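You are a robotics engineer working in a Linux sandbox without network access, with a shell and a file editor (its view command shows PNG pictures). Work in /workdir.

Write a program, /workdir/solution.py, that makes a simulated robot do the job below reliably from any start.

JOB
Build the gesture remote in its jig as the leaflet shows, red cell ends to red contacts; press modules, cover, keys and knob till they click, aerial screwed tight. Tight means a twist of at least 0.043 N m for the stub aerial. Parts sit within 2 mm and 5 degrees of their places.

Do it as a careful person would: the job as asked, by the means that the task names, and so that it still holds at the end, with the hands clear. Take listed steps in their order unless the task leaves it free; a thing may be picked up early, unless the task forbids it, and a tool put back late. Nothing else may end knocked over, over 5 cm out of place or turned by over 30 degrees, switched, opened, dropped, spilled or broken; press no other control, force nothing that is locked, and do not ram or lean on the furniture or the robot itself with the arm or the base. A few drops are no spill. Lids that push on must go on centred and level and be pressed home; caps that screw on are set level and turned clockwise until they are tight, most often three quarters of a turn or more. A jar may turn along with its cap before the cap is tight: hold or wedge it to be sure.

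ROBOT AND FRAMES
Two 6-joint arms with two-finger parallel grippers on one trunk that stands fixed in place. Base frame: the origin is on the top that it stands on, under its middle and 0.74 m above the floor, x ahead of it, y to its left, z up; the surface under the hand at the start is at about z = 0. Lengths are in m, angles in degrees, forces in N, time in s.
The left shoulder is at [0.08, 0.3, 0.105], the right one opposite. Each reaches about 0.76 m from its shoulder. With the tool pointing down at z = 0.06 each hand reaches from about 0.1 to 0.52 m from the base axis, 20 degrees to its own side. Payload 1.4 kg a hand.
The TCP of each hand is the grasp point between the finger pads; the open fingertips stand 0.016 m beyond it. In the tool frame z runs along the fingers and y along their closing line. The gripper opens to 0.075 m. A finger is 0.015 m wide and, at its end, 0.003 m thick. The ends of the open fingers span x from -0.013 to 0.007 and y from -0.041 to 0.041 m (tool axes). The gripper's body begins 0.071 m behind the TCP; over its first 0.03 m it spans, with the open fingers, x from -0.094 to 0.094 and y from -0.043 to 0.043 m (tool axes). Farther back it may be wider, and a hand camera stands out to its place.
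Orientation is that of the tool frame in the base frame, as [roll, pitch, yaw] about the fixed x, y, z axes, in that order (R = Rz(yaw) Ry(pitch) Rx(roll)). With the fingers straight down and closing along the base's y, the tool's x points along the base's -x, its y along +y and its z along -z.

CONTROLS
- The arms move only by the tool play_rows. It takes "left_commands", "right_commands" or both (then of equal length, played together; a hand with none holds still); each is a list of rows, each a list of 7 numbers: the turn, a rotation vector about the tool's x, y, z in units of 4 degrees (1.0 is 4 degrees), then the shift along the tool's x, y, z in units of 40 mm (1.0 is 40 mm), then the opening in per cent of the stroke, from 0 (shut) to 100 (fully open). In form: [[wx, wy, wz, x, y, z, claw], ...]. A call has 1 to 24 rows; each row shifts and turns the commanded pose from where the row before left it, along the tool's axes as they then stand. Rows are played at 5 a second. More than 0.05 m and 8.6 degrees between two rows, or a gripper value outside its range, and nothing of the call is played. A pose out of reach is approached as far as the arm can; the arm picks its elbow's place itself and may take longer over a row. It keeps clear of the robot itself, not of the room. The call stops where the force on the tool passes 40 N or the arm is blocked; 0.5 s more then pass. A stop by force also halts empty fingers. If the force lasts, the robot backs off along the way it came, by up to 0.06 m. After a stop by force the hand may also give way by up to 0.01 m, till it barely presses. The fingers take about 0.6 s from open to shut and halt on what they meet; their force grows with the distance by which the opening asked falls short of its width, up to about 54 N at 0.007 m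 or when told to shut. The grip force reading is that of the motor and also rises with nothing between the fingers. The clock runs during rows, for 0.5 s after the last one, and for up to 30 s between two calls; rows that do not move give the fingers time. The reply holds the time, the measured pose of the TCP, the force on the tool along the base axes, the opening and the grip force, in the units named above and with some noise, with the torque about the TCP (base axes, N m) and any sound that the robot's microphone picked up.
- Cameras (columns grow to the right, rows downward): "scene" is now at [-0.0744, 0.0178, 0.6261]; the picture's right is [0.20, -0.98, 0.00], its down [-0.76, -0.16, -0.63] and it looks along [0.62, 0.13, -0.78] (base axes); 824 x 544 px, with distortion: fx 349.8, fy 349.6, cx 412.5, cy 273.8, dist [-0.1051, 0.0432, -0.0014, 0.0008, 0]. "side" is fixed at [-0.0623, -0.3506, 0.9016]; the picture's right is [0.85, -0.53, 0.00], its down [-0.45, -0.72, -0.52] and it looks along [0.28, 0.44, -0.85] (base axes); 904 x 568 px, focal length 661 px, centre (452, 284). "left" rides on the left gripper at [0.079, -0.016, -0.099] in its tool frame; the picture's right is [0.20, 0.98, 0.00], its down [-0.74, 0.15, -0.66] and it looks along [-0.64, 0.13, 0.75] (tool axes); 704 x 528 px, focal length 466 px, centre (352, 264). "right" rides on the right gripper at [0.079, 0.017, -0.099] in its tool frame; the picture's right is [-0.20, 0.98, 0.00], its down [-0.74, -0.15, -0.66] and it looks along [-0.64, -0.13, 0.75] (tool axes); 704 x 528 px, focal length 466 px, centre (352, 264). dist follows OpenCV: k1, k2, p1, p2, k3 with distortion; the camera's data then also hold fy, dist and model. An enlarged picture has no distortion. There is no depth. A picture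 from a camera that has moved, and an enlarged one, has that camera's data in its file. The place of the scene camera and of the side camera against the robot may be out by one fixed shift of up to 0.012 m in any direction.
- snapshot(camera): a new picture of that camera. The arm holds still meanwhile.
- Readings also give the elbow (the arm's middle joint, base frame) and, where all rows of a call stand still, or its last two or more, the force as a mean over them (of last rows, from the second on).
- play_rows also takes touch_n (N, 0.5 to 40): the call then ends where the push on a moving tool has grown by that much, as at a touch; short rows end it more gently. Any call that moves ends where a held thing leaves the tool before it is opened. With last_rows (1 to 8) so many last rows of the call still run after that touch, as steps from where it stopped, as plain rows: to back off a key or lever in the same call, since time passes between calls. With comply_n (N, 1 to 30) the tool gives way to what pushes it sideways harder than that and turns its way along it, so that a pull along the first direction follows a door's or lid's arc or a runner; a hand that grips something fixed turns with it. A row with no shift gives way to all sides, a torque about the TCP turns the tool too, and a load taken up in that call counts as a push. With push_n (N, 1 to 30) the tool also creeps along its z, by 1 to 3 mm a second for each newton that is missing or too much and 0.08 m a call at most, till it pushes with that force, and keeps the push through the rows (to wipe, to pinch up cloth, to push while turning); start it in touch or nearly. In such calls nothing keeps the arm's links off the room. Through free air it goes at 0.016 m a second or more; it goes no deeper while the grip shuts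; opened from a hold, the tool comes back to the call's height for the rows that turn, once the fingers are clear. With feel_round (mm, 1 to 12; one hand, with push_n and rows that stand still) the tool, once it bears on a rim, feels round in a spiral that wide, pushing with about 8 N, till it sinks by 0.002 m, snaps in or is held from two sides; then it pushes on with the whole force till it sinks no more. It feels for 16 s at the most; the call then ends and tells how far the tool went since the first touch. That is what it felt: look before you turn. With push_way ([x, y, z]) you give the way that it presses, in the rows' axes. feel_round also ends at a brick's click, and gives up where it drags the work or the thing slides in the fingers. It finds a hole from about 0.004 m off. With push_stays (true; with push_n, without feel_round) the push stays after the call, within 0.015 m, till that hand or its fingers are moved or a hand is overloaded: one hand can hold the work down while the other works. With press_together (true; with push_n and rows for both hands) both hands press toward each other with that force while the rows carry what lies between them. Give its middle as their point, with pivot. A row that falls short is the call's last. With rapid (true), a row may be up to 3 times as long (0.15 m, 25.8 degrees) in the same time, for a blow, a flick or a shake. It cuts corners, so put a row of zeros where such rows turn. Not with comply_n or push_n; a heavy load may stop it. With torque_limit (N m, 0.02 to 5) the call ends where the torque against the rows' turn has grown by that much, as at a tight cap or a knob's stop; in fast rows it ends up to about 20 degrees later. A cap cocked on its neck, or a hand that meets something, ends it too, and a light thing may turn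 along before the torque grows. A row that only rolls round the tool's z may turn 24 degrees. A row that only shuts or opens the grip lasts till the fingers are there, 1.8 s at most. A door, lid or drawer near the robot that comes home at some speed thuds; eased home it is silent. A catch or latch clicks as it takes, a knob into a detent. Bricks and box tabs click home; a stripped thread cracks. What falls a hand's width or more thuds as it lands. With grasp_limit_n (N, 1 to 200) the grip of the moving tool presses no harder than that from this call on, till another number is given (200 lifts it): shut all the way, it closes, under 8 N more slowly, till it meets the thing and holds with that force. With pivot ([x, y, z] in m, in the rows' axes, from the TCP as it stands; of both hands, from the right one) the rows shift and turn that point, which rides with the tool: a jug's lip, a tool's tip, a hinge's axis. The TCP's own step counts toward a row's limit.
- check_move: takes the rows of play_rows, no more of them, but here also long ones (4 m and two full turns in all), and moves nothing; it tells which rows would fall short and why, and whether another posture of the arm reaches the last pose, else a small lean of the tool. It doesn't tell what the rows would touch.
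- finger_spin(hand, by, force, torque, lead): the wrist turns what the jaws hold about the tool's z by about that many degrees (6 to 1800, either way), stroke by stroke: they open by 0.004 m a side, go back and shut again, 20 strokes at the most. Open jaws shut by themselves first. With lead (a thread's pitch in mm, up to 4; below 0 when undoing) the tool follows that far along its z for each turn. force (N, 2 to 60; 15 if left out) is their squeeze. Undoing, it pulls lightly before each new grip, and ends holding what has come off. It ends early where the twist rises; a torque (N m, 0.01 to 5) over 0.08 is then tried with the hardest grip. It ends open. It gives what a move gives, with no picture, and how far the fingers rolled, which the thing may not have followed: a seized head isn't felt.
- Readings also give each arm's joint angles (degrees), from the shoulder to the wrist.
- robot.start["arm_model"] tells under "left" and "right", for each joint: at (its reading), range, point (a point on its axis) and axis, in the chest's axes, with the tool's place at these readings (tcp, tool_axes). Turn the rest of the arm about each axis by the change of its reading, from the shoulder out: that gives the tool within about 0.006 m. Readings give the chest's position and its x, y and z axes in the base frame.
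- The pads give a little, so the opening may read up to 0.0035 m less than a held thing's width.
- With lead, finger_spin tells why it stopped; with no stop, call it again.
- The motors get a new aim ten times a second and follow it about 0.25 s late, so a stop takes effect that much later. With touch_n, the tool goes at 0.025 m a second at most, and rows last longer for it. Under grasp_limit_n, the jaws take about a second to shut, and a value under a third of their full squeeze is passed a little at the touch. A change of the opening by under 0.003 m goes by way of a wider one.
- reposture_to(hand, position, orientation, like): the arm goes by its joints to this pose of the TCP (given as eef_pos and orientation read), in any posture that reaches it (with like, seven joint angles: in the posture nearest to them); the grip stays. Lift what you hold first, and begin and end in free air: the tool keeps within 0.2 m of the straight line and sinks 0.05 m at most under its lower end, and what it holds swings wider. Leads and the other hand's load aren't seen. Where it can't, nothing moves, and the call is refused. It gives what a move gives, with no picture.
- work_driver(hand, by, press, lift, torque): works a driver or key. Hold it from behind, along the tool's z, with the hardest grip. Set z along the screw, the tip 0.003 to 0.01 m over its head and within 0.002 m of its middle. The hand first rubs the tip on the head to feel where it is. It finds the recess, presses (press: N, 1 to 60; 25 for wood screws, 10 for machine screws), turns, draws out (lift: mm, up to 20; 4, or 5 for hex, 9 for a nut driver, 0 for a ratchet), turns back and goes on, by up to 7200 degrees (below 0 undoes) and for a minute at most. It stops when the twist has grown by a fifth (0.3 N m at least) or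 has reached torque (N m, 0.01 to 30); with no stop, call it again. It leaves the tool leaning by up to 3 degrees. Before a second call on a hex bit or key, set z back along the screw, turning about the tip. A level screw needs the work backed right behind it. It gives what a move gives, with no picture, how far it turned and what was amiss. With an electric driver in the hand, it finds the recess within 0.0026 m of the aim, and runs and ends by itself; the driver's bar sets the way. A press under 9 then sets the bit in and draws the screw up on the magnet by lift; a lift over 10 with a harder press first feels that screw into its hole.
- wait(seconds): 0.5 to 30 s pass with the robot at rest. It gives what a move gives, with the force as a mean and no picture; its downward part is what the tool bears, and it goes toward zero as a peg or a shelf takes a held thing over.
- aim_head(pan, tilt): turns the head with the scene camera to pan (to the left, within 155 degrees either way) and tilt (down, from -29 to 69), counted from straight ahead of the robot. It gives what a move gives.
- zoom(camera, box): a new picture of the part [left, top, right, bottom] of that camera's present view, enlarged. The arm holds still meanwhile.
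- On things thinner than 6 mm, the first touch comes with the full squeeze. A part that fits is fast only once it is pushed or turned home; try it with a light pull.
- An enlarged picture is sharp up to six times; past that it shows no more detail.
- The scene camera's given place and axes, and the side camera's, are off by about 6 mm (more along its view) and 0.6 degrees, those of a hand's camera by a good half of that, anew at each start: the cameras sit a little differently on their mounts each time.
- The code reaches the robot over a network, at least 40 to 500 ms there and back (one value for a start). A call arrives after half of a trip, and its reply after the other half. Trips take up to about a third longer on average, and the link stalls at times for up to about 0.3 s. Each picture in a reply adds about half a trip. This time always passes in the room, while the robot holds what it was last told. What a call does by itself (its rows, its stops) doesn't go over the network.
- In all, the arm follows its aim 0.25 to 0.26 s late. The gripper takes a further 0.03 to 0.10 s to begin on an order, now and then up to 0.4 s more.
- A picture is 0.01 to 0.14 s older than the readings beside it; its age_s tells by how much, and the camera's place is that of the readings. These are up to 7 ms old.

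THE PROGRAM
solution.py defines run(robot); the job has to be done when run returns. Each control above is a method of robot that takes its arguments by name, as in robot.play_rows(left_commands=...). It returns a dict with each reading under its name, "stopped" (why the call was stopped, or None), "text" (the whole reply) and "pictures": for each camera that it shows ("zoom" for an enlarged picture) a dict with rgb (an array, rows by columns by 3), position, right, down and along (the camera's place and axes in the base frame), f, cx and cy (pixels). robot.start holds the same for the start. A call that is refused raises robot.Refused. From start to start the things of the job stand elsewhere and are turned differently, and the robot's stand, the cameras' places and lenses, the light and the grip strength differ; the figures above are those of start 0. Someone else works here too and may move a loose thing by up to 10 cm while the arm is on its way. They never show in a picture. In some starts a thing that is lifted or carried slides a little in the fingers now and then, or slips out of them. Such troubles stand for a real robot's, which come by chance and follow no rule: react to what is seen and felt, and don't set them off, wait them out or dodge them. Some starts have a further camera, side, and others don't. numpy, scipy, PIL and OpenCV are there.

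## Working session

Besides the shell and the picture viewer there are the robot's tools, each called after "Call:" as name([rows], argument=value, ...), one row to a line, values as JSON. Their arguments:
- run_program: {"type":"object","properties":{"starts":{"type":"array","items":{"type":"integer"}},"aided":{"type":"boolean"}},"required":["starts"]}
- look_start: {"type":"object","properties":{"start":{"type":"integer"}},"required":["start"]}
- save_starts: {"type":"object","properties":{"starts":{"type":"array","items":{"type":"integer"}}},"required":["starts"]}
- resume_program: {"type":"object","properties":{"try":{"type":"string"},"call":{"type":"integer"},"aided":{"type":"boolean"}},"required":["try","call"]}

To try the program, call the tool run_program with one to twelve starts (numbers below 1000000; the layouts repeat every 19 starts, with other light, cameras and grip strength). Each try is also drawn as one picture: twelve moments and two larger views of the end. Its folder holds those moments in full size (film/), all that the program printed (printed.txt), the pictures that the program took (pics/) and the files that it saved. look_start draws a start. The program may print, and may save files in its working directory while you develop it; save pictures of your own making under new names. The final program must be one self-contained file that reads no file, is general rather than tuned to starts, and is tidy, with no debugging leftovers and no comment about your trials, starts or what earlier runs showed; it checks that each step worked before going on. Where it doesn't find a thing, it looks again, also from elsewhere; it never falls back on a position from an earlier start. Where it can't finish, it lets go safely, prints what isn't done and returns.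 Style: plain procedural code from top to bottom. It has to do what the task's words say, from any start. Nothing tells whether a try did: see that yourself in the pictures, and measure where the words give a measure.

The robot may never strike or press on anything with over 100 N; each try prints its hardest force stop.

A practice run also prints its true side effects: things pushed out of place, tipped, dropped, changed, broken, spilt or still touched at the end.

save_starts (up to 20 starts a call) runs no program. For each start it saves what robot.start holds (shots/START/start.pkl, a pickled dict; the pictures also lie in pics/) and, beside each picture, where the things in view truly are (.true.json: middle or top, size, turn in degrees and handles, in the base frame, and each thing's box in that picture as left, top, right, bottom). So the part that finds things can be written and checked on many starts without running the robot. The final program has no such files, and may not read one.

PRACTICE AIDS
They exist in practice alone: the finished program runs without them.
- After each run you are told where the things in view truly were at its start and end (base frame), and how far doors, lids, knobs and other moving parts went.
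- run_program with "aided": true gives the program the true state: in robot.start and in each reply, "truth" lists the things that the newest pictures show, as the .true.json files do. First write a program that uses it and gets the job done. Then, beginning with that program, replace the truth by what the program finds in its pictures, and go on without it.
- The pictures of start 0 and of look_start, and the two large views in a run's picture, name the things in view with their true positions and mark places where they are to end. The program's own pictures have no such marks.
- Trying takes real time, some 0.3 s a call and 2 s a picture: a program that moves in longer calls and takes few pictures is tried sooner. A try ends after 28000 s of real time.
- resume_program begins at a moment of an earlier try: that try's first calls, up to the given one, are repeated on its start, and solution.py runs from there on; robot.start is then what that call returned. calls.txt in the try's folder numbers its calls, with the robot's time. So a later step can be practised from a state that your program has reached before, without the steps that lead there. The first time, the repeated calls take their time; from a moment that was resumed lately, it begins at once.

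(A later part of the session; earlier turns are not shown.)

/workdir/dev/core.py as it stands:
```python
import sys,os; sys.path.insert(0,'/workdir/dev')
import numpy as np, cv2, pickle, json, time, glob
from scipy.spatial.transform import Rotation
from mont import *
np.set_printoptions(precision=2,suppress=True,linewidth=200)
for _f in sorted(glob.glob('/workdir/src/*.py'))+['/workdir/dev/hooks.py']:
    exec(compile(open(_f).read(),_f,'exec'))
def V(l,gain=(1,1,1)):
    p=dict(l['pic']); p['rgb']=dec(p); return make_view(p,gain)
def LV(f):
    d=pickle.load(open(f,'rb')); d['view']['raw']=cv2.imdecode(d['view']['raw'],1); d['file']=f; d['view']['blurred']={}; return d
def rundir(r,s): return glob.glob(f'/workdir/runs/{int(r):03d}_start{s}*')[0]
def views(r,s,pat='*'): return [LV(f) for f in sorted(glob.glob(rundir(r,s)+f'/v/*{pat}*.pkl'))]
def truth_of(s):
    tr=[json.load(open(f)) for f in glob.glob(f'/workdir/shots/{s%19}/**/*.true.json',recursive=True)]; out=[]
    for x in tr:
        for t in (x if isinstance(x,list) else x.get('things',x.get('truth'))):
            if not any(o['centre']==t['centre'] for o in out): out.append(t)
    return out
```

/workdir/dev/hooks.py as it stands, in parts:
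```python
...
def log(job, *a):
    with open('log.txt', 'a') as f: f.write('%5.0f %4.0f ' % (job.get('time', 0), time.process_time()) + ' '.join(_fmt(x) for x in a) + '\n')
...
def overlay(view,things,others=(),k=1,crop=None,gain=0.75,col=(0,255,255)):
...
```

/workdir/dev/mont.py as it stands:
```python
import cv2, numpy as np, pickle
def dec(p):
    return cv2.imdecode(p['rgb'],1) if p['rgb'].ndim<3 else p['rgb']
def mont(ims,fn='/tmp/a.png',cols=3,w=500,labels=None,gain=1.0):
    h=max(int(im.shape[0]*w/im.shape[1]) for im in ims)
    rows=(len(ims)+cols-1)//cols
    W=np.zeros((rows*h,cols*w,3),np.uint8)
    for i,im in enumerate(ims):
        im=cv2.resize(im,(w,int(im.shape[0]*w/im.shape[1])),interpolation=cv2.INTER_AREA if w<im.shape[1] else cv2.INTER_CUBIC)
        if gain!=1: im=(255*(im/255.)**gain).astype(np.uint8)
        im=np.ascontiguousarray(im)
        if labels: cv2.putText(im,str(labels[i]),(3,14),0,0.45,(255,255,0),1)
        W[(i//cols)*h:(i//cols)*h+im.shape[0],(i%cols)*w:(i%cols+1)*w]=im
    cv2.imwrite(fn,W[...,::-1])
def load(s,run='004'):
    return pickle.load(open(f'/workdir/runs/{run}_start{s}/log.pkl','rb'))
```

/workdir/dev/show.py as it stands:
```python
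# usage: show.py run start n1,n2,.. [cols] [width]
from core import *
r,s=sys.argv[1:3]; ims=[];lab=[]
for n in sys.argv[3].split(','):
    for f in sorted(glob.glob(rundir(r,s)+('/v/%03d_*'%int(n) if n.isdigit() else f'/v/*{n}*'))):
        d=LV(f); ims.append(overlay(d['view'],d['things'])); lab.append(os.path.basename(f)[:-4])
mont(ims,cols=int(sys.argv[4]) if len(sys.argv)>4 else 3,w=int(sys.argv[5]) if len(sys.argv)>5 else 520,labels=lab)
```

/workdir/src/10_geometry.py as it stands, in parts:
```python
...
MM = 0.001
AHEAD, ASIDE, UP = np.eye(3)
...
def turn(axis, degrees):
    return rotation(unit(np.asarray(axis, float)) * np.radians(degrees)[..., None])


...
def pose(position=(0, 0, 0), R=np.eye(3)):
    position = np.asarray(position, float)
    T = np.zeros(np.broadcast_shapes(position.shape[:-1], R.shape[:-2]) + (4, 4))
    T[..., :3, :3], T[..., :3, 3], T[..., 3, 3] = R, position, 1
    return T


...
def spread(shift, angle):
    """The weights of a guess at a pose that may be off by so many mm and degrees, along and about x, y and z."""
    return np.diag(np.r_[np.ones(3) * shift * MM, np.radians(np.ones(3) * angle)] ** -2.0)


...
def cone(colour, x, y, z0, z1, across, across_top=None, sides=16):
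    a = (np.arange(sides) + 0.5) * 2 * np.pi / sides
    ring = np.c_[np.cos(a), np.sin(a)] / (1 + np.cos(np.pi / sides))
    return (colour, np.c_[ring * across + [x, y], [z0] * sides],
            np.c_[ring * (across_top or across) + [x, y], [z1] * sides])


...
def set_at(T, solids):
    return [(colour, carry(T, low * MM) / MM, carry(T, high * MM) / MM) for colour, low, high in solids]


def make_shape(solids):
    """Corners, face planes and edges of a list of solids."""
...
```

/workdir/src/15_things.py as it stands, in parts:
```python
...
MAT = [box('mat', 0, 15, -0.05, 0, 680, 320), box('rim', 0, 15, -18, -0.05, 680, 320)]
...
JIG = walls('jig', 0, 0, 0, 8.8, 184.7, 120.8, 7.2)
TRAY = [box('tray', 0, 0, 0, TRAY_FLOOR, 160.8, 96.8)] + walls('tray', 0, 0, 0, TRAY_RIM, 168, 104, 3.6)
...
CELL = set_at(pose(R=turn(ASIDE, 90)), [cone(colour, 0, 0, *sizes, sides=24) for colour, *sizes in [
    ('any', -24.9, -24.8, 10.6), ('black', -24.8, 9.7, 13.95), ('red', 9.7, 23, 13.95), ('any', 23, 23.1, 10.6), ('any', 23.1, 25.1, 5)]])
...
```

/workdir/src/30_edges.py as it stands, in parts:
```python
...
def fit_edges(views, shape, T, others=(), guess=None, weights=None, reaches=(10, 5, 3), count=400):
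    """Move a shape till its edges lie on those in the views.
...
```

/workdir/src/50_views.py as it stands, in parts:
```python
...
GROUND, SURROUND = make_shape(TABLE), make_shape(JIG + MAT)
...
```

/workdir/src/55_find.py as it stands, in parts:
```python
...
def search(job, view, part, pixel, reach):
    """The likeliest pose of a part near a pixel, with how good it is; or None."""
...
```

```bash
cd /workdir; W=170 ./lg 14 27 60 'placed|lowered|truth|fit cost|in hand|ERR|DONE|release|remote|grip ' | grep -v 'no way' ; W=170 ./lg 14 37 40 'placed|lowered|truth|DONE|release|END'; python dev/show.py 14 27 placed,lowered 3 500
```

```text
  296   52 grip 14.00 13.00 [0.6 0.0 -1.2] gap 5.00
  306   53 remote 0.56 [0.1 0.0 -0.0 0.0 -0.0 -0.0]
  306   53 in hand cell 0.51 [0.8 0.3 -2.2 -0.2 1.5 -0.0] w 13.00
  306   53 fit cost inf (3.87 1.55)
  306   53 ERR 187 the cell lies awkwardly in the fingers 
  313   53 in hand cell 0.37 [0.0 0.0 -0.0 -0.3 -0.1 -0.1] w 13.00
  313   53 in hand cell 0.38 [-2.6 -0.5 3.4 0.0 -3.7 -0.5] w 13.00
  331   56 grip 14.00 13.10 [-0.4 0.3 -1.2] gap 5.00
  341   56 remote 0.58 [0.1 0.0 -0.1 0.0 -0.0 -0.0]
  341   56 in hand cell 0.51 [1.5 0.3 -1.9 -0.2 1.5 0.1] w 13.00
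  341   56 fit cost inf (3.46 1.46)
  341   56 ERR 211 the cell lies awkwardly in the fingers 
  350   56 in hand cell 0.35 [0.2 0.1 -0.2 -0.3 0.1 -0.2] w 13.00
  350   57 in hand cell 0.37 [-2.5 -0.5 3.3 -0.1 -3.6 -0.5] w 13.00
  369   59 grip 14.00 13.00 [-0.5 0.4 -0.1] gap 5.00
  379   59 remote 0.57 [0.1 0.0 -0.0 0.0 -0.0 -0.0]
  379   59 in hand cell 0.50 [3.2 0.3 -1.8 -0.2 1.6 -0.2] w 13.00
  379   59 fit cost inf (3.18 1.60)
  379   59 ERR 237 the cell lies awkwardly in the fingers 
  386   60 in hand cell 0.37 [0.6 0.1 -0.6 -0.2 0.3 -0.2] w 13.00
  386   60 in hand cell 0.38 [0.5 0.1 -0.6 -0.4 0.2 -0.3] w 13.00
  406   63 grip 14.00 13.00 [-0.3 0.3 0.2] gap 5.00
  415   63 remote 0.57 [0.1 0.0 -0.0 -0.0 -0.0 -0.0]
  415   63 in hand cell 0.51 [1.3 0.3 -2.1 -0.5 1.0 -0.1] w 13.00
  415   63 fit cost inf (2.27 0.97)
  423   64 remote 0.50 [0.1 0.1 0.0 0.0 -0.1 -0.1]
  423   64 in hand cell 0.48 [0.0 0.0 -0.0 -0.3 0.0 -0.1] w 13.00
  423   64 fit cost inf (2.33 1.03)
  431   64 lowered cell [-0.9 0.9 2.1]
  431   64    truth cell [4.2 -9.9 8.6] yaw -90.00 tilt 10 z [9.0 30.0]
  431   64 release gap 2.50
  434   64 remote 0.54 [0.2 0.0 0.0 -0.0 -0.1 -0.1]
  434   64 placed cell [28.8 61.2 22.7] [1.8 -0.1 4.9 12.5 10.4 -3.0] off 11.99
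  434   64    truth cell [5.2 -10.9 5.6] yaw -94.00 tilt 19 z [2.0 30.0]
  434   64 ERR 282 the cell does not sit right 
  446   66 grip 14.00 12.80 [-1.9 0.6 0.3] gap 5.00
  451   66 remote 0.47 [0.1 0.1 -0.0 -0.0 -0.1 0.0]
  451   66 in hand cell 0.50 [-1.4 0.0 2.6 -0.0 -0.1 0.1] w 12.60
  451   66 fit cost 0.60 (2.97 0.18)
  457   66 remote 0.49 [0.2 0.0 0.0 0.0 -0.1 -0.1]
  457   67 in hand cell 0.47 [-0.1 -0.0 0.1 0.0 -0.1 0.1] w 12.60
  457   67 fit cost 0.60 (3.02 0.28)
  465   67 lowered cell [0.2 1.8 0.4]
  465   67    truth cell [5.2 -9.9 7.6] yaw -90.00 tilt 15 z [10.0 27.0]
  465   67 release gap 5.00
  469   67 remote 0.52 [0.2 0.0 -0.1 -0.0 -0.1 -0.0]
  469   67 placed cell [45.5 48.8 29.5] [-0.3 0.5 -1.0 1.5 -4.6 -0.5] off 2.33
  469   67    truth cell [3.2 -10.9 -0.4] yaw -90.00 tilt 1 z [3.0 17.0]
  469   67 ERR 315 the cell does not sit right 
  469   67 ERR 315 gave up on the cell 
  201   38 lowered cell [-0.6 1.2 -0.5]
  201   38    truth cell [-6.8 5.0 4.6] yaw -90.00 tilt 16 z [5.0 25.0]
  201   38 release gap 2.50
  203   38 placed cell [71.2 51.8 43.2] [0.1 -0.3 -0.4 -0.8 2.9 0.0] off 1.15
  203   38    truth cell [-5.8 6.0 -0.4] yaw -90.00 tilt 24 z [1.0 19.0]
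  203   38 DONE cell clicks 0 off 1.15
  246   41 lowered cell [0.2 -0.9 1.1]
  246   41    truth cell [-4.8 5.0 5.6] yaw 90.00 tilt 3 z [9.0 24.0]
  246   41 release gap 5.00
  249   41 placed cell [67.7 48.3 31.2] [-0.2 -0.1 -0.2 0.2 -3.8 0.1] off 0.81
  249   41    truth cell [-5.8 5.0 -0.4] yaw 90.00 tilt 6 z [2.0 18.0]
  249   41 DONE cell clicks 0 off 0.81
  282   43 lowered cell [0.4 1.0 0.1]
  282   43    truth cell [-5.8 6.4 4.6] yaw -90.00 tilt 19 z [5.0 24.0]
  282   43 release gap 5.00
  285   44 placed cell [68.6 46.6 34.2] [0.5 -0.6 -1.1 -1.8 3.3 -0.4] off 2.53
  285   44    truth cell [-5.8 5.4 -0.4] yaw -90.00 tilt 25 z [1.0 20.0]
  295   45 END 204 ['cell', 'board', 'screen module', 'tilt module', 'radio module', 'buzzer', 'cover', 'blue key', 'purple key', 'yellow key', 'green key', 'red key', 'w
```

View /tmp/a.png

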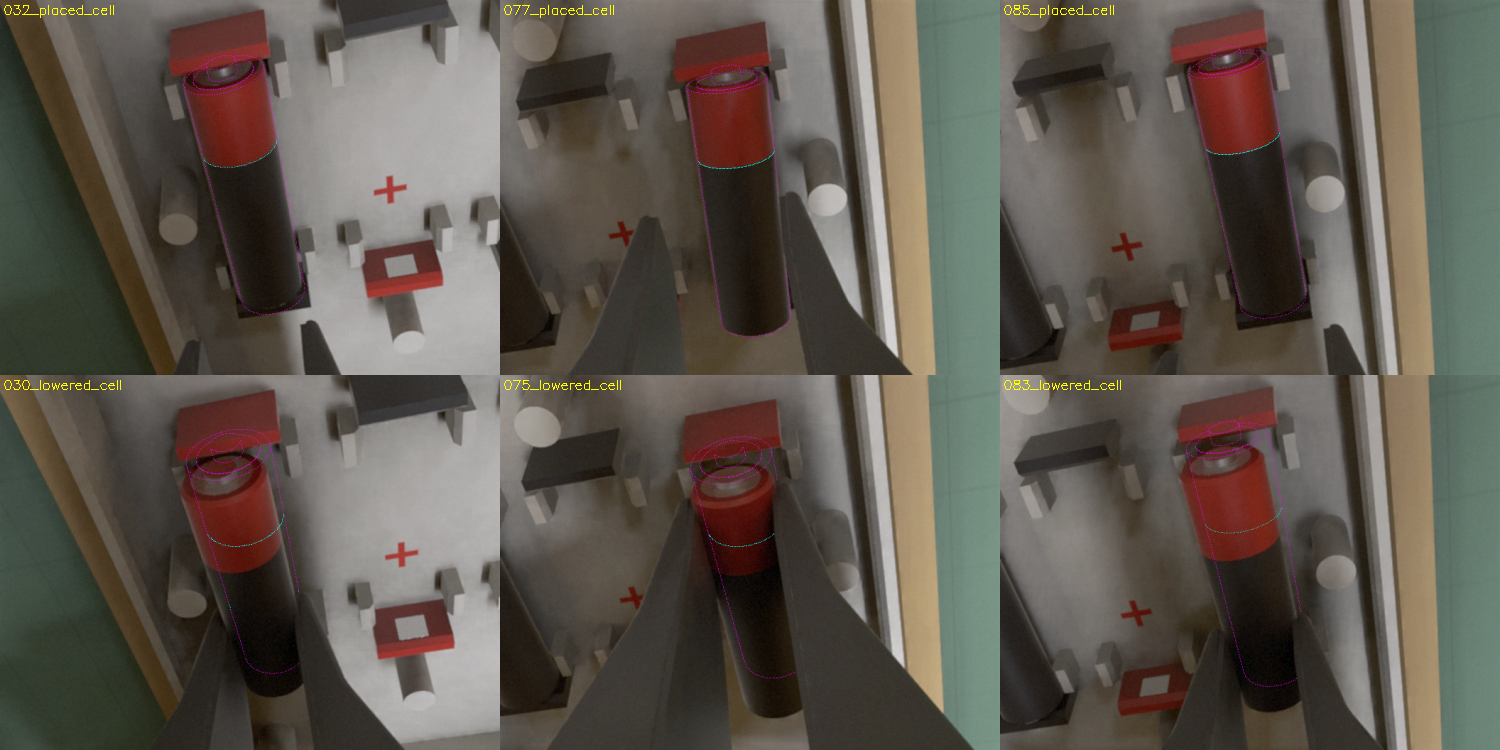

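```bash
cd /workdir; W=170 ./lg 14 27 400 'plan|look|ERR|found cell|locate' | sed -n 12,42p; python dev/show.py 14 27 look_cell,hand_cell 5 360; cat > /tmp/s.py <<'E'
import re,glob,numpy as np,collections
D=collections.defaultdict(list)
for f in glob.glob('/workdir/runs/01[014]_*/log.txt'):
    first=False
    for l in open(f):
        if ' grip ' in l: first=True
        m=re.search(r'in hand (.*?) ([\d.]+) \[(.*?)\]',l)
        if m and first:
            first=False; v=np.array(m[3].split(),float); D[m[1].split()[-1] if 'key' in m[1] else m[1]].append((float(m[2]),v[0]*-.6+v[2]*.8,v[0]*.8+v[2]*.6,v[1],v[4]))
np.set_printoptions(precision=2,suppress=True)
for k,v in D.items(): v=np.array(v); print(k,len(v),'share,along,perp,y,pitch mean',v.mean(0),'sd',v.std(0))
E
python /tmp/s.py
```

```text
  110   33 locate right 0.71 [0.1 -0.8 0.8 0.2 -0.4 -0.1]
  115   35 locate right 0.67 [0.7 -1.0 1.0 0.1 0.2 0.1]
  115   35 plan cell right 2.80 True tilt 8.84 137.81 130.94
  126   35 locate right 0.64 [-1.9 1.4 -0.0 0.0 0.1 -0.1]
  126   35 look cell None None None None
  126   35 ERR 58 the cell is not where it was 
  126   37 found cell [299.0 -133.4 26.5] 19.15 0.82 0.71
  126   37 plan cell right 2.51 True tilt 9.52 60.94 70.62
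  132   37 locate right 0.77 [-1.7 1.1 -0.1 -0.0 0.1 -0.0]
  132   38 look cell (0.66 0.67) [-0.8 0.7 -1.4] 0.44 18.00
  132   38 plan cell right 2.05 True tilt 9.68 1.33 2.23
  147   38 locate right 0.69 [0.3 -0.0 -0.8 -0.3 0.1 -0.2]
  156   39 locate right 0.65 [-1.1 1.1 0.6 0.1 -0.0 0.2]
  166   40 locate right 0.70 [1.0 -0.5 0.6 0.1 -0.1 -0.1]
  166   40 ERR 93 the cell does not sit right 
  166   40 ERR 93 no way to grip the cell 
  166   40 ERR 93 no way to grip the cell 
  166   40 ERR 93 no way to grip the cell 
  166   40 ERR 93 no way to grip the cell 
  166   41 plan cell right 2.73 True tilt 0.03 262.02 105.64
  175   41 locate right 0.69 [1.0 -0.0 0.1 -0.1 0.0 0.1]
  175   42 look cell (0.56 0.67) [2.4 -1.5 -2.4] 0.58 -2.61
  175   42 plan cell right 1.94 True tilt 0.58 3.14 0.47
  194   42 locate right 0.67 [0.0 0.7 0.1 -0.1 0.1 0.0]
  194   42 ERR 110 the cell lies awkwardly in the fingers 
  209   43 locate right 0.73 [1.9 -0.0 0.1 -0.0 0.0 0.0]
  209   44 look cell (0.56 0.68) [0.4 0.9 -2.6] 0.88 -1.66
  209   44 plan cell right 1.94 True tilt 0.31 4.83 0.62
  212   44 locate right 0.70 [-0.4 -0.0 0.1 -0.0 0.0 0.0]
  212   45 look cell (0.53 0.66) [-0.2 0.0 -0.3] 0.21 -0.17
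  212   45 plan cell right 1.94 True tilt 0.21 0.95 0.64
cell 22 share,along,perp,y,pitch mean [ 0.48 -0.69  0.15  0.02  0.85] sd [0.07 1.71 1.1  0.24 2.09]
board 3 share,along,perp,y,pitch mean [ 0.43  0.81 -0.14  0.03  1.1 ] sd [0.02 1.14 1.47 0.05 1.42]
screen module 3 share,along,perp,y,pitch mean [ 0.45 -1.27 -1.58  0.03 -0.13] sd [0.08 0.93 2.32 0.12 0.21]
tilt module 4 share,along,perp,y,pitch mean [ 0.41 -1.27 -0.93 -0.05 -0.82] sd [0.07 0.57 0.95 0.36 0.99]
radio module 4 share,along,perp,y,pitch mean [ 0.46 -0.7   0.57 -0.28  1.2 ] sd [0.1  0.93 2.39 0.73 0.39]
buzzer 3 share,along,perp,y,pitch mean [ 0.55 -1.39  0.41 -0.47  0.1 ] sd [0.13 1.58 0.98 0.52 0.78]
cover 4 share,along,perp,y,pitch mean [ 0.68  0.51  0.45 -0.35  0.27] sd [0.05 0.72 0.58 0.32 0.54]
key 16 share,along,perp,y,pitch mean [ 0.48 -0.65  0.33 -0.26  1.64] sd [0.18 1.1  1.65 0.48 2.75]
knob 3 share,along,perp,y,pitch mean [ 0.38 -0.26 -0.15 -0.03  0.47] sd [0.06 0.61 0.5  0.09 0.09]
aerial 5 share,along,perp,y,pitch mean [ 0.7   0.43 -0.28 -0.34  0.2 ] sd [0.07 0.63 0.86 0.54 0.51]
```

View /tmp/a.png

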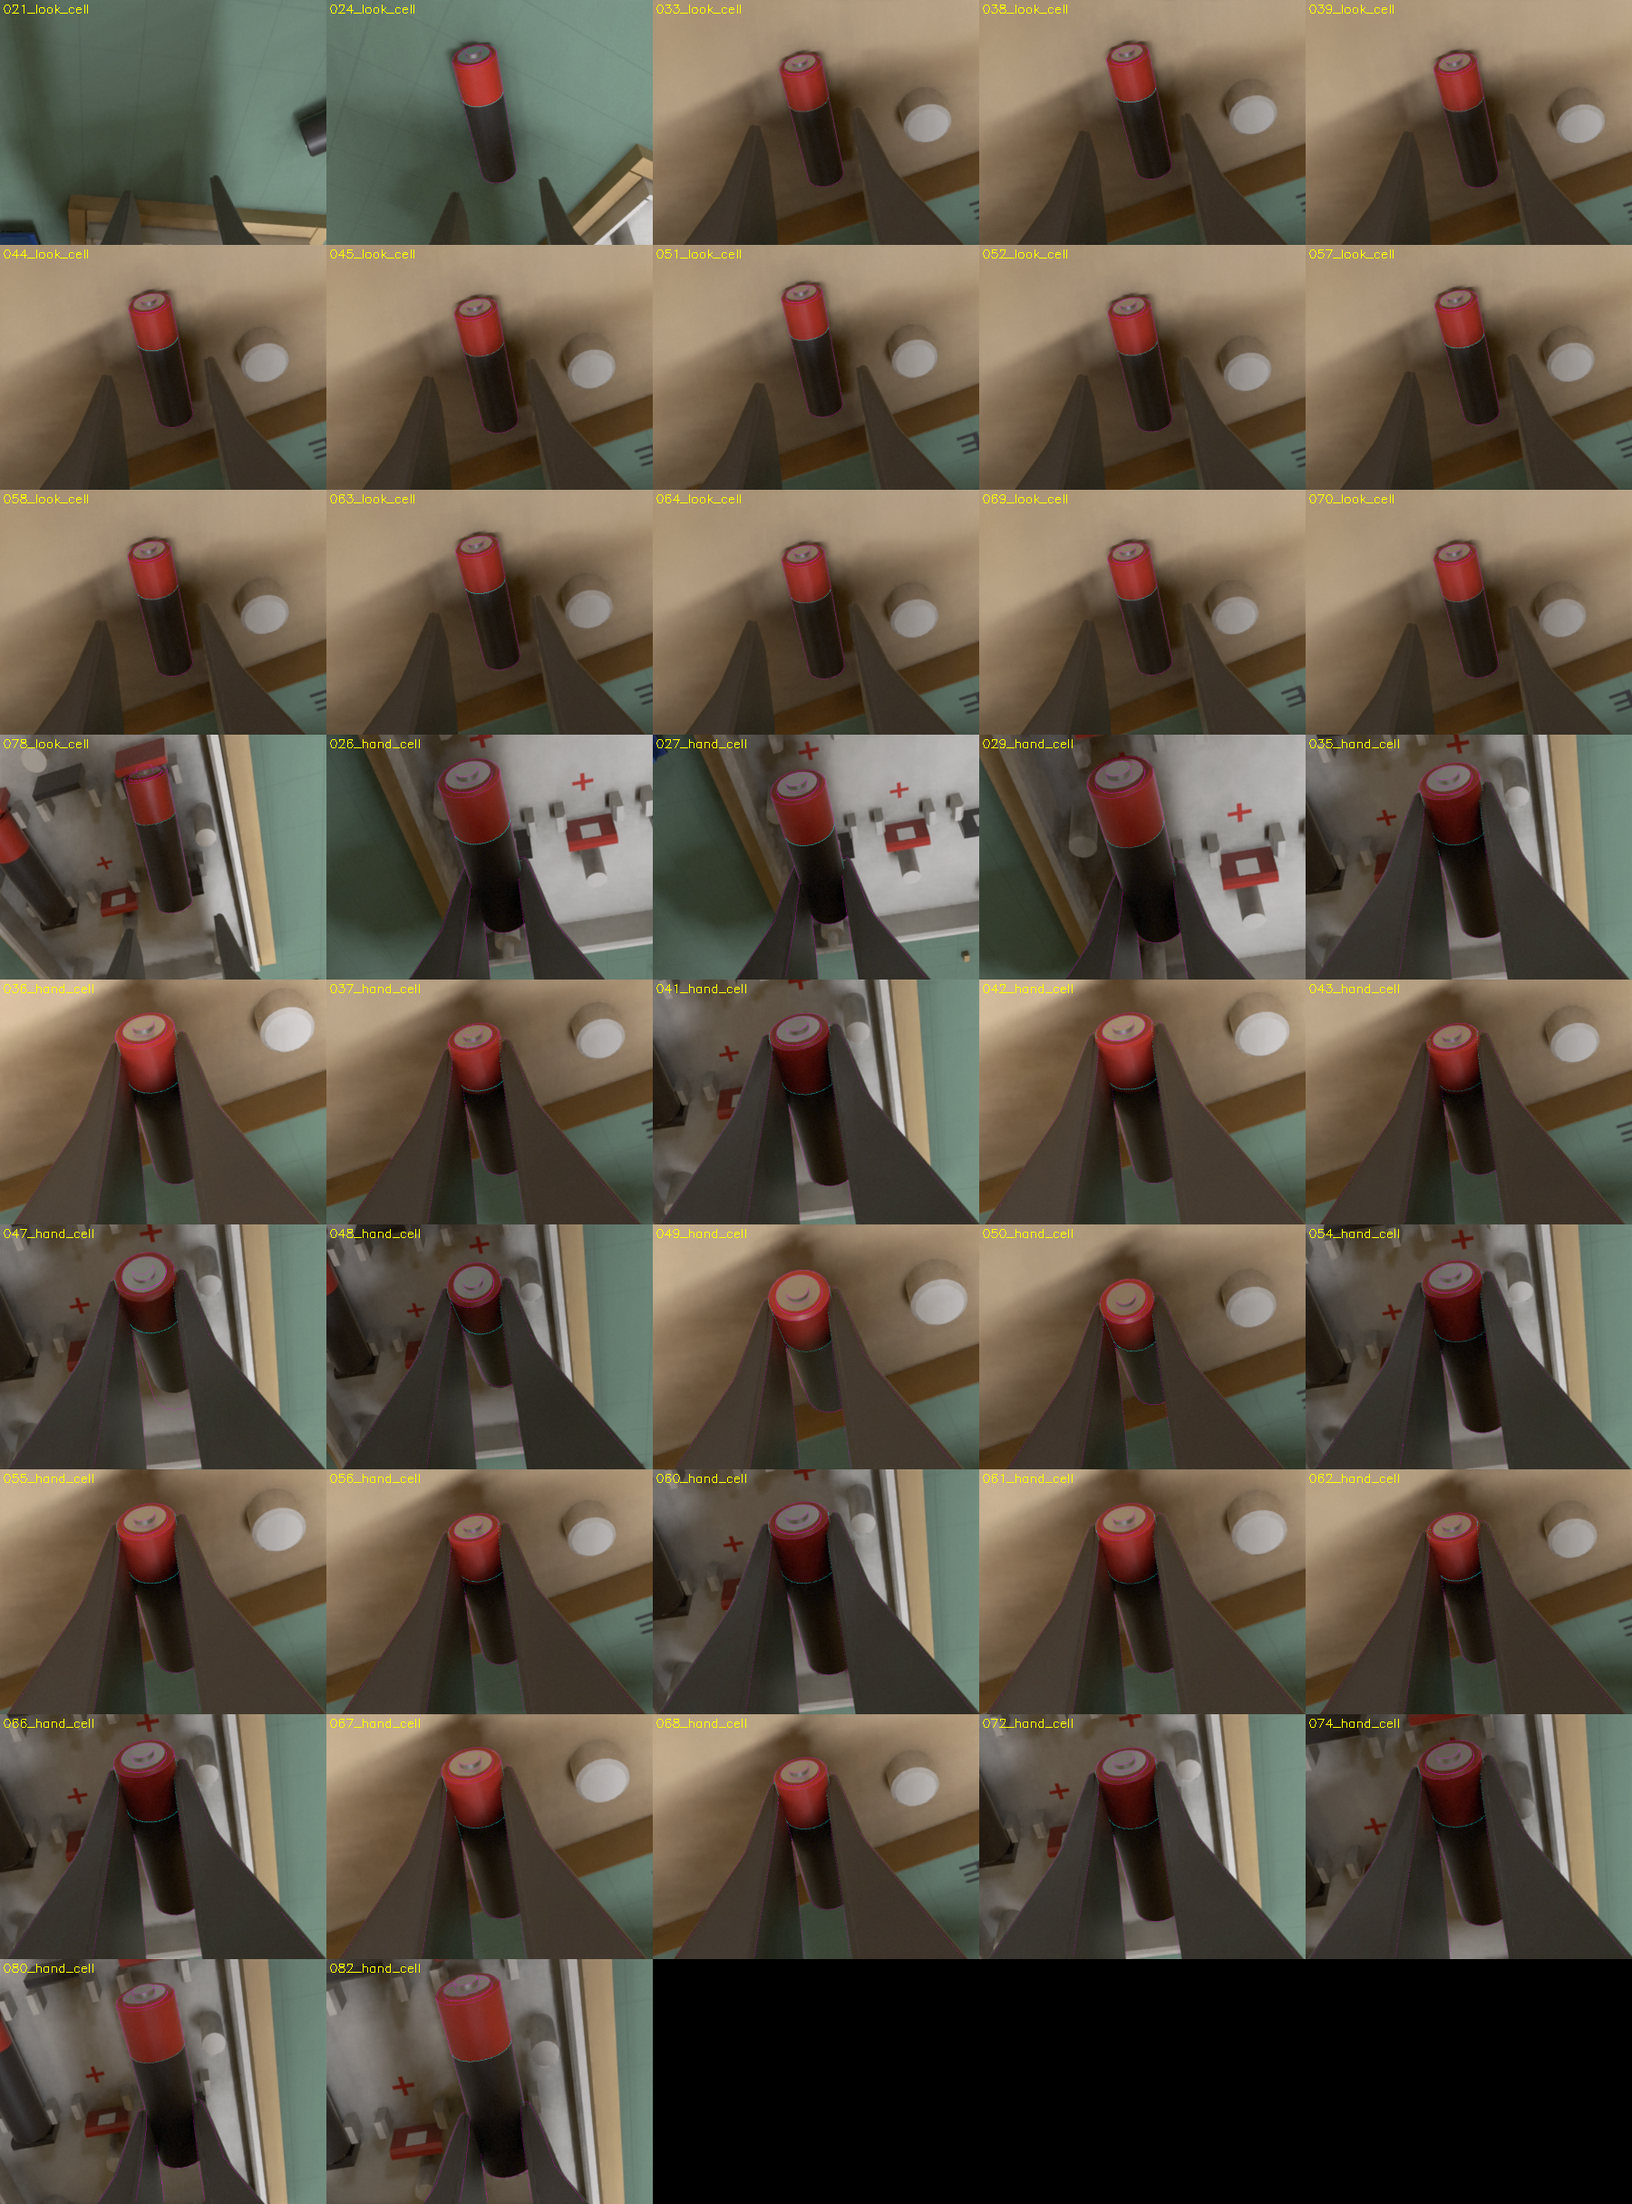

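```bash
cd /workdir; cat dev/fitpar.py; cat > /tmp/m.py <<'E'
import sys; sys.path.insert(0,'/workdir/dev')
from core import *
ims=[];lab=[]
for r,s,pat,i in [(14,37,'placed_cell',0),(14,37,'placed_cell',1),(14,27,'look_cell',1),(11,0,'look_cell',0),(14,27,'hand_cell',4),(11,8,'released_screen',0),(11,0,'released_tilt',0),(11,8,'released_radio',0)]:
    d=views(r,s,pat)[i]; ims.append(overlay(d['view'],d['things'][:1],k=3,crop=1.1)); lab.append(f'{s} {pat}')
mont(ims,cols=4,w=480,labels=lab)
E
python /tmp/m.py
```

```text
from t18 import *
def fitpar(fn,p0,data,steps=(0.6,0.3),weights=lambda v,T,sh:weights_from(spread([5,5,2.5 if v['in front'] else .4],[1,1,3]),T[:3,:3]@sh['middle'])):
    """data: list of (view,T,others)"""
    def score(p):
        sh=make_shape(fn(*p)); out=[]
        for v,T,o in data:
            size=v['f']/np.linalg.norm(T[:3,3]-v['T'][:3,3])*MM
            out.append(fit_edges([v],sh,T,o,T,weights(v,T,sh),[int(np.clip(r*size,2,24)) for r in (1.3,.7,.45)],250)[1])
        return np.mean(out)
    p=np.array(p0,float); best=score(p); print('start',best)
    for st in steps:
        for _ in range(2):
            for i in range(len(p)):
                for sg in (1,-1):
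                    moved=False
                    while True:
                        q=p.copy(); q[i]+=sg*st; s=score(q)
                        if s>best+1e-4: p,best,moved=q,s,True
                        else: break
                    if moved: break
        print(p,best)
    return p
```

View /tmp/a.png

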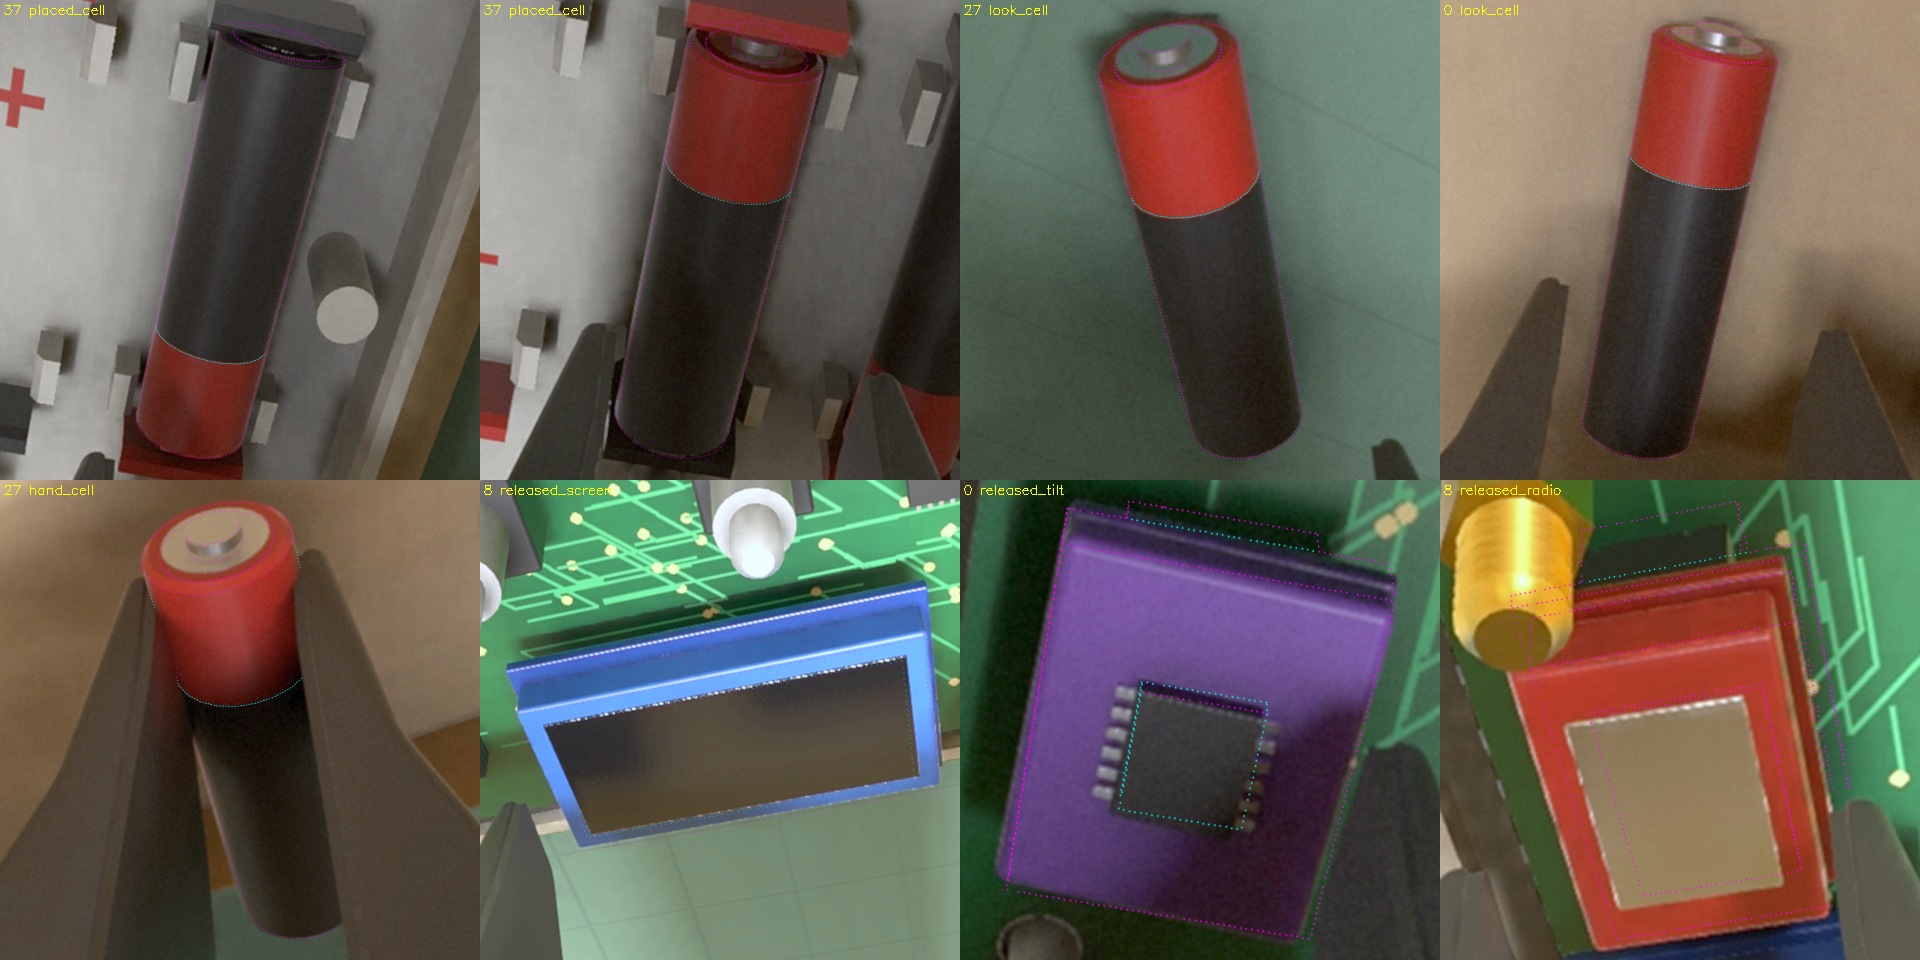

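```bash
cd /workdir; cat > dev/t21.py <<'E'
from core import *
def cell(b1,b2,band,e1,e2,disc,nub):
    return set_at(pose(R=turn(ASIDE, 90)), [cone(c,0,0,*s,sides=24) for c,*s in [('any',e1-.1,e1,disc),('black',e1,e1+b1,14-2*b1,14),('black',e1+b1,band,14),('red',band,e2-b2,14),('red',e2-b2,e2,14,14-2*b2),('any',e2,e2+.1,disc),('any',e2+.1,25,nub)]])
data=[]
for r,s in [(14,27),(14,37),(11,0),(11,8),(11,18),(10,0)]:
    ds=[d for d in views(r,s,'look_cell') if d['things']]
    seen=[]
    for d in ds:
        T=d['things'][0][1]
        if all(np.linalg.norm(T[:3,3]-x)>.01 for x in seen) and abs(T[2,0])<.1: seen.append(T[:3,3]); data.append((d['view'],T,[(make_shape(JIG+TRAY+MAT),d['bench']),(GROUND,d['bench'])],(r,s)))
def ev(sol):
    sh=make_shape(sol); out=[]
    for v,T,o,_ in data:
        size=v['f']/np.linalg.norm(T[:3,3]-v['T'][:3,3])*MM
        T2,share,_=fit_edges([v],sh,T,o,T,spread([5,5,5],[.5,.5,3]),[int(np.clip(r*size,2,24)) for r in (1.3,.7,.45,.45)],250)
        z=T2[2,3]/MM-7; out.append((share,z if z<9 else z-18))
    return np.array(out)
print([d[3] for d in data])
o=ev(CELL); print('now',o[:,0].mean(),o[:,1])
for p in [(.5,.5,9.7,-24.8,23,10.6,5),(.3,.3,9.7,-24.8,23,10.6,5),(.5,.5,9.7,-25,23.2,10.6,5),(.5,.5,9.7,-24.8,23.5,10.6,5),(.3,.3,9.4,-25,23,10.6,5),(.3,.3,10,-24.5,23,10.6,5)]:
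    o=ev(cell(*p)); print(p,o[:,0].mean(),o[:,1],o[:,1].mean(),o[:,1].std())
E
python dev/t21.py; grep -h ' look ' runs/011_start*/log.txt | grep -v 'view\|None' | awk '{n=$4; if($5=="key"||$5=="module") n=($5=="key"?"key":$4); z=$NF; if(z>9) z-=18; if (z<6) a[n]=a[n]" "sprintf("%.1f",z)} END{for(k in a) print k,a[k]}'
```

```text
[(14, 27), (14, 27), (14, 37), (14, 37), (14, 37), (11, 0), (11, 0), (11, 0), (11, 0), (11, 8), (11, 8), (11, 8), (11, 18), (11, 18), (11, 18)]
now 0.48984950140331723 [-0.28 -2.9   2.13 -0.96  0.87 -0.4  -1.03  0.43 -2.53 -0.01 -1.35 -0.14  1.42  0.47 -3.14]
(0.5, 0.5, 9.7, -24.8, 23, 10.6, 5) 0.42303878189034116 [ 0.3  -1.65  1.29 -0.26  1.25  1.47  0.01  1.12 -2.78  1.85  0.52  0.39  0.58  1.47 -3.39] 0.14481538354735388 1.5234776063548807
(0.3, 0.3, 9.7, -24.8, 23, 10.6, 5) 0.447408235974034 [ 0.16 -1.63  2.26 -0.43  1.27 -0.11  0.23  0.92 -2.44  1.08 -0.06  0.4   1.58  1.09 -4.04] 0.0182183026208295 1.5876428179024467
(0.5, 0.5, 9.7, -25, 23.2, 10.6, 5) 0.4517117992239555 [ 0.02 -2.08  1.09 -0.33  0.44  0.05  1.9   0.95 -3.33  0.94  0.1   0.47  0.03  1.14 -4.03] -0.1746633319315239 1.624628983783481
(0.5, 0.5, 9.7, -24.8, 23.5, 10.6, 5) 0.462715878673962 [ 0.36 -1.47  0.93 -0.16  0.8   0.35  1.32  1.32 -3.14  0.26  0.73  0.67  0.24  1.54 -3.71] 0.0022760069097607525 1.5157391393550925
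(0.3, 0.3, 9.4, -25, 23, 10.6, 5) 0.45435541412519714 [-0.15 -2.16  1.67 -0.71  1.25  0.04  0.65  0.67 -2.7   0.1  -0.49  0.36  1.57  0.77 -3.04] -0.14486532118462994 1.4161929772923298
(0.3, 0.3, 10, -24.5, 23, 10.6, 5) 0.41676477223532954 [ 0.45 -1.11  2.62 -0.6   1.49 -0.06 -0.23  0.57 -2.24  2.1   0.09  0.37  1.69  0.66 -4.1 ] 0.11300836489228268 1.6487382323798963
screen  0.8 1.6 -3.7
key  4.9 -0.9 3.0 0.1 -2.7 0.8 -6.7 0.3 -0.5 -1.4 1.6 -1.4 -2.9 -6.6 -2.2 -0.6 -0.8 -1.7 -0.7
cell  -0.5 -0.8 0.5 0.3 -2.8 1.4 0.3 -2.8 -0.4 -0.9 0.1
radio  -0.1 0.8 -1.4 -3.4 -2.4 0.2
aerial  -0.6 -1.4 1.8 -2.6 -2.2 0.3 -0.7
knob  -0.1 -0.1 1.4
cover  -2.2 -0.7 -0.6 -0.6 -2.0
buzzer  -2.0 1.1 -0.9
tilt  -2.9 -2.5 -0.7 -0.7 -2.9
```

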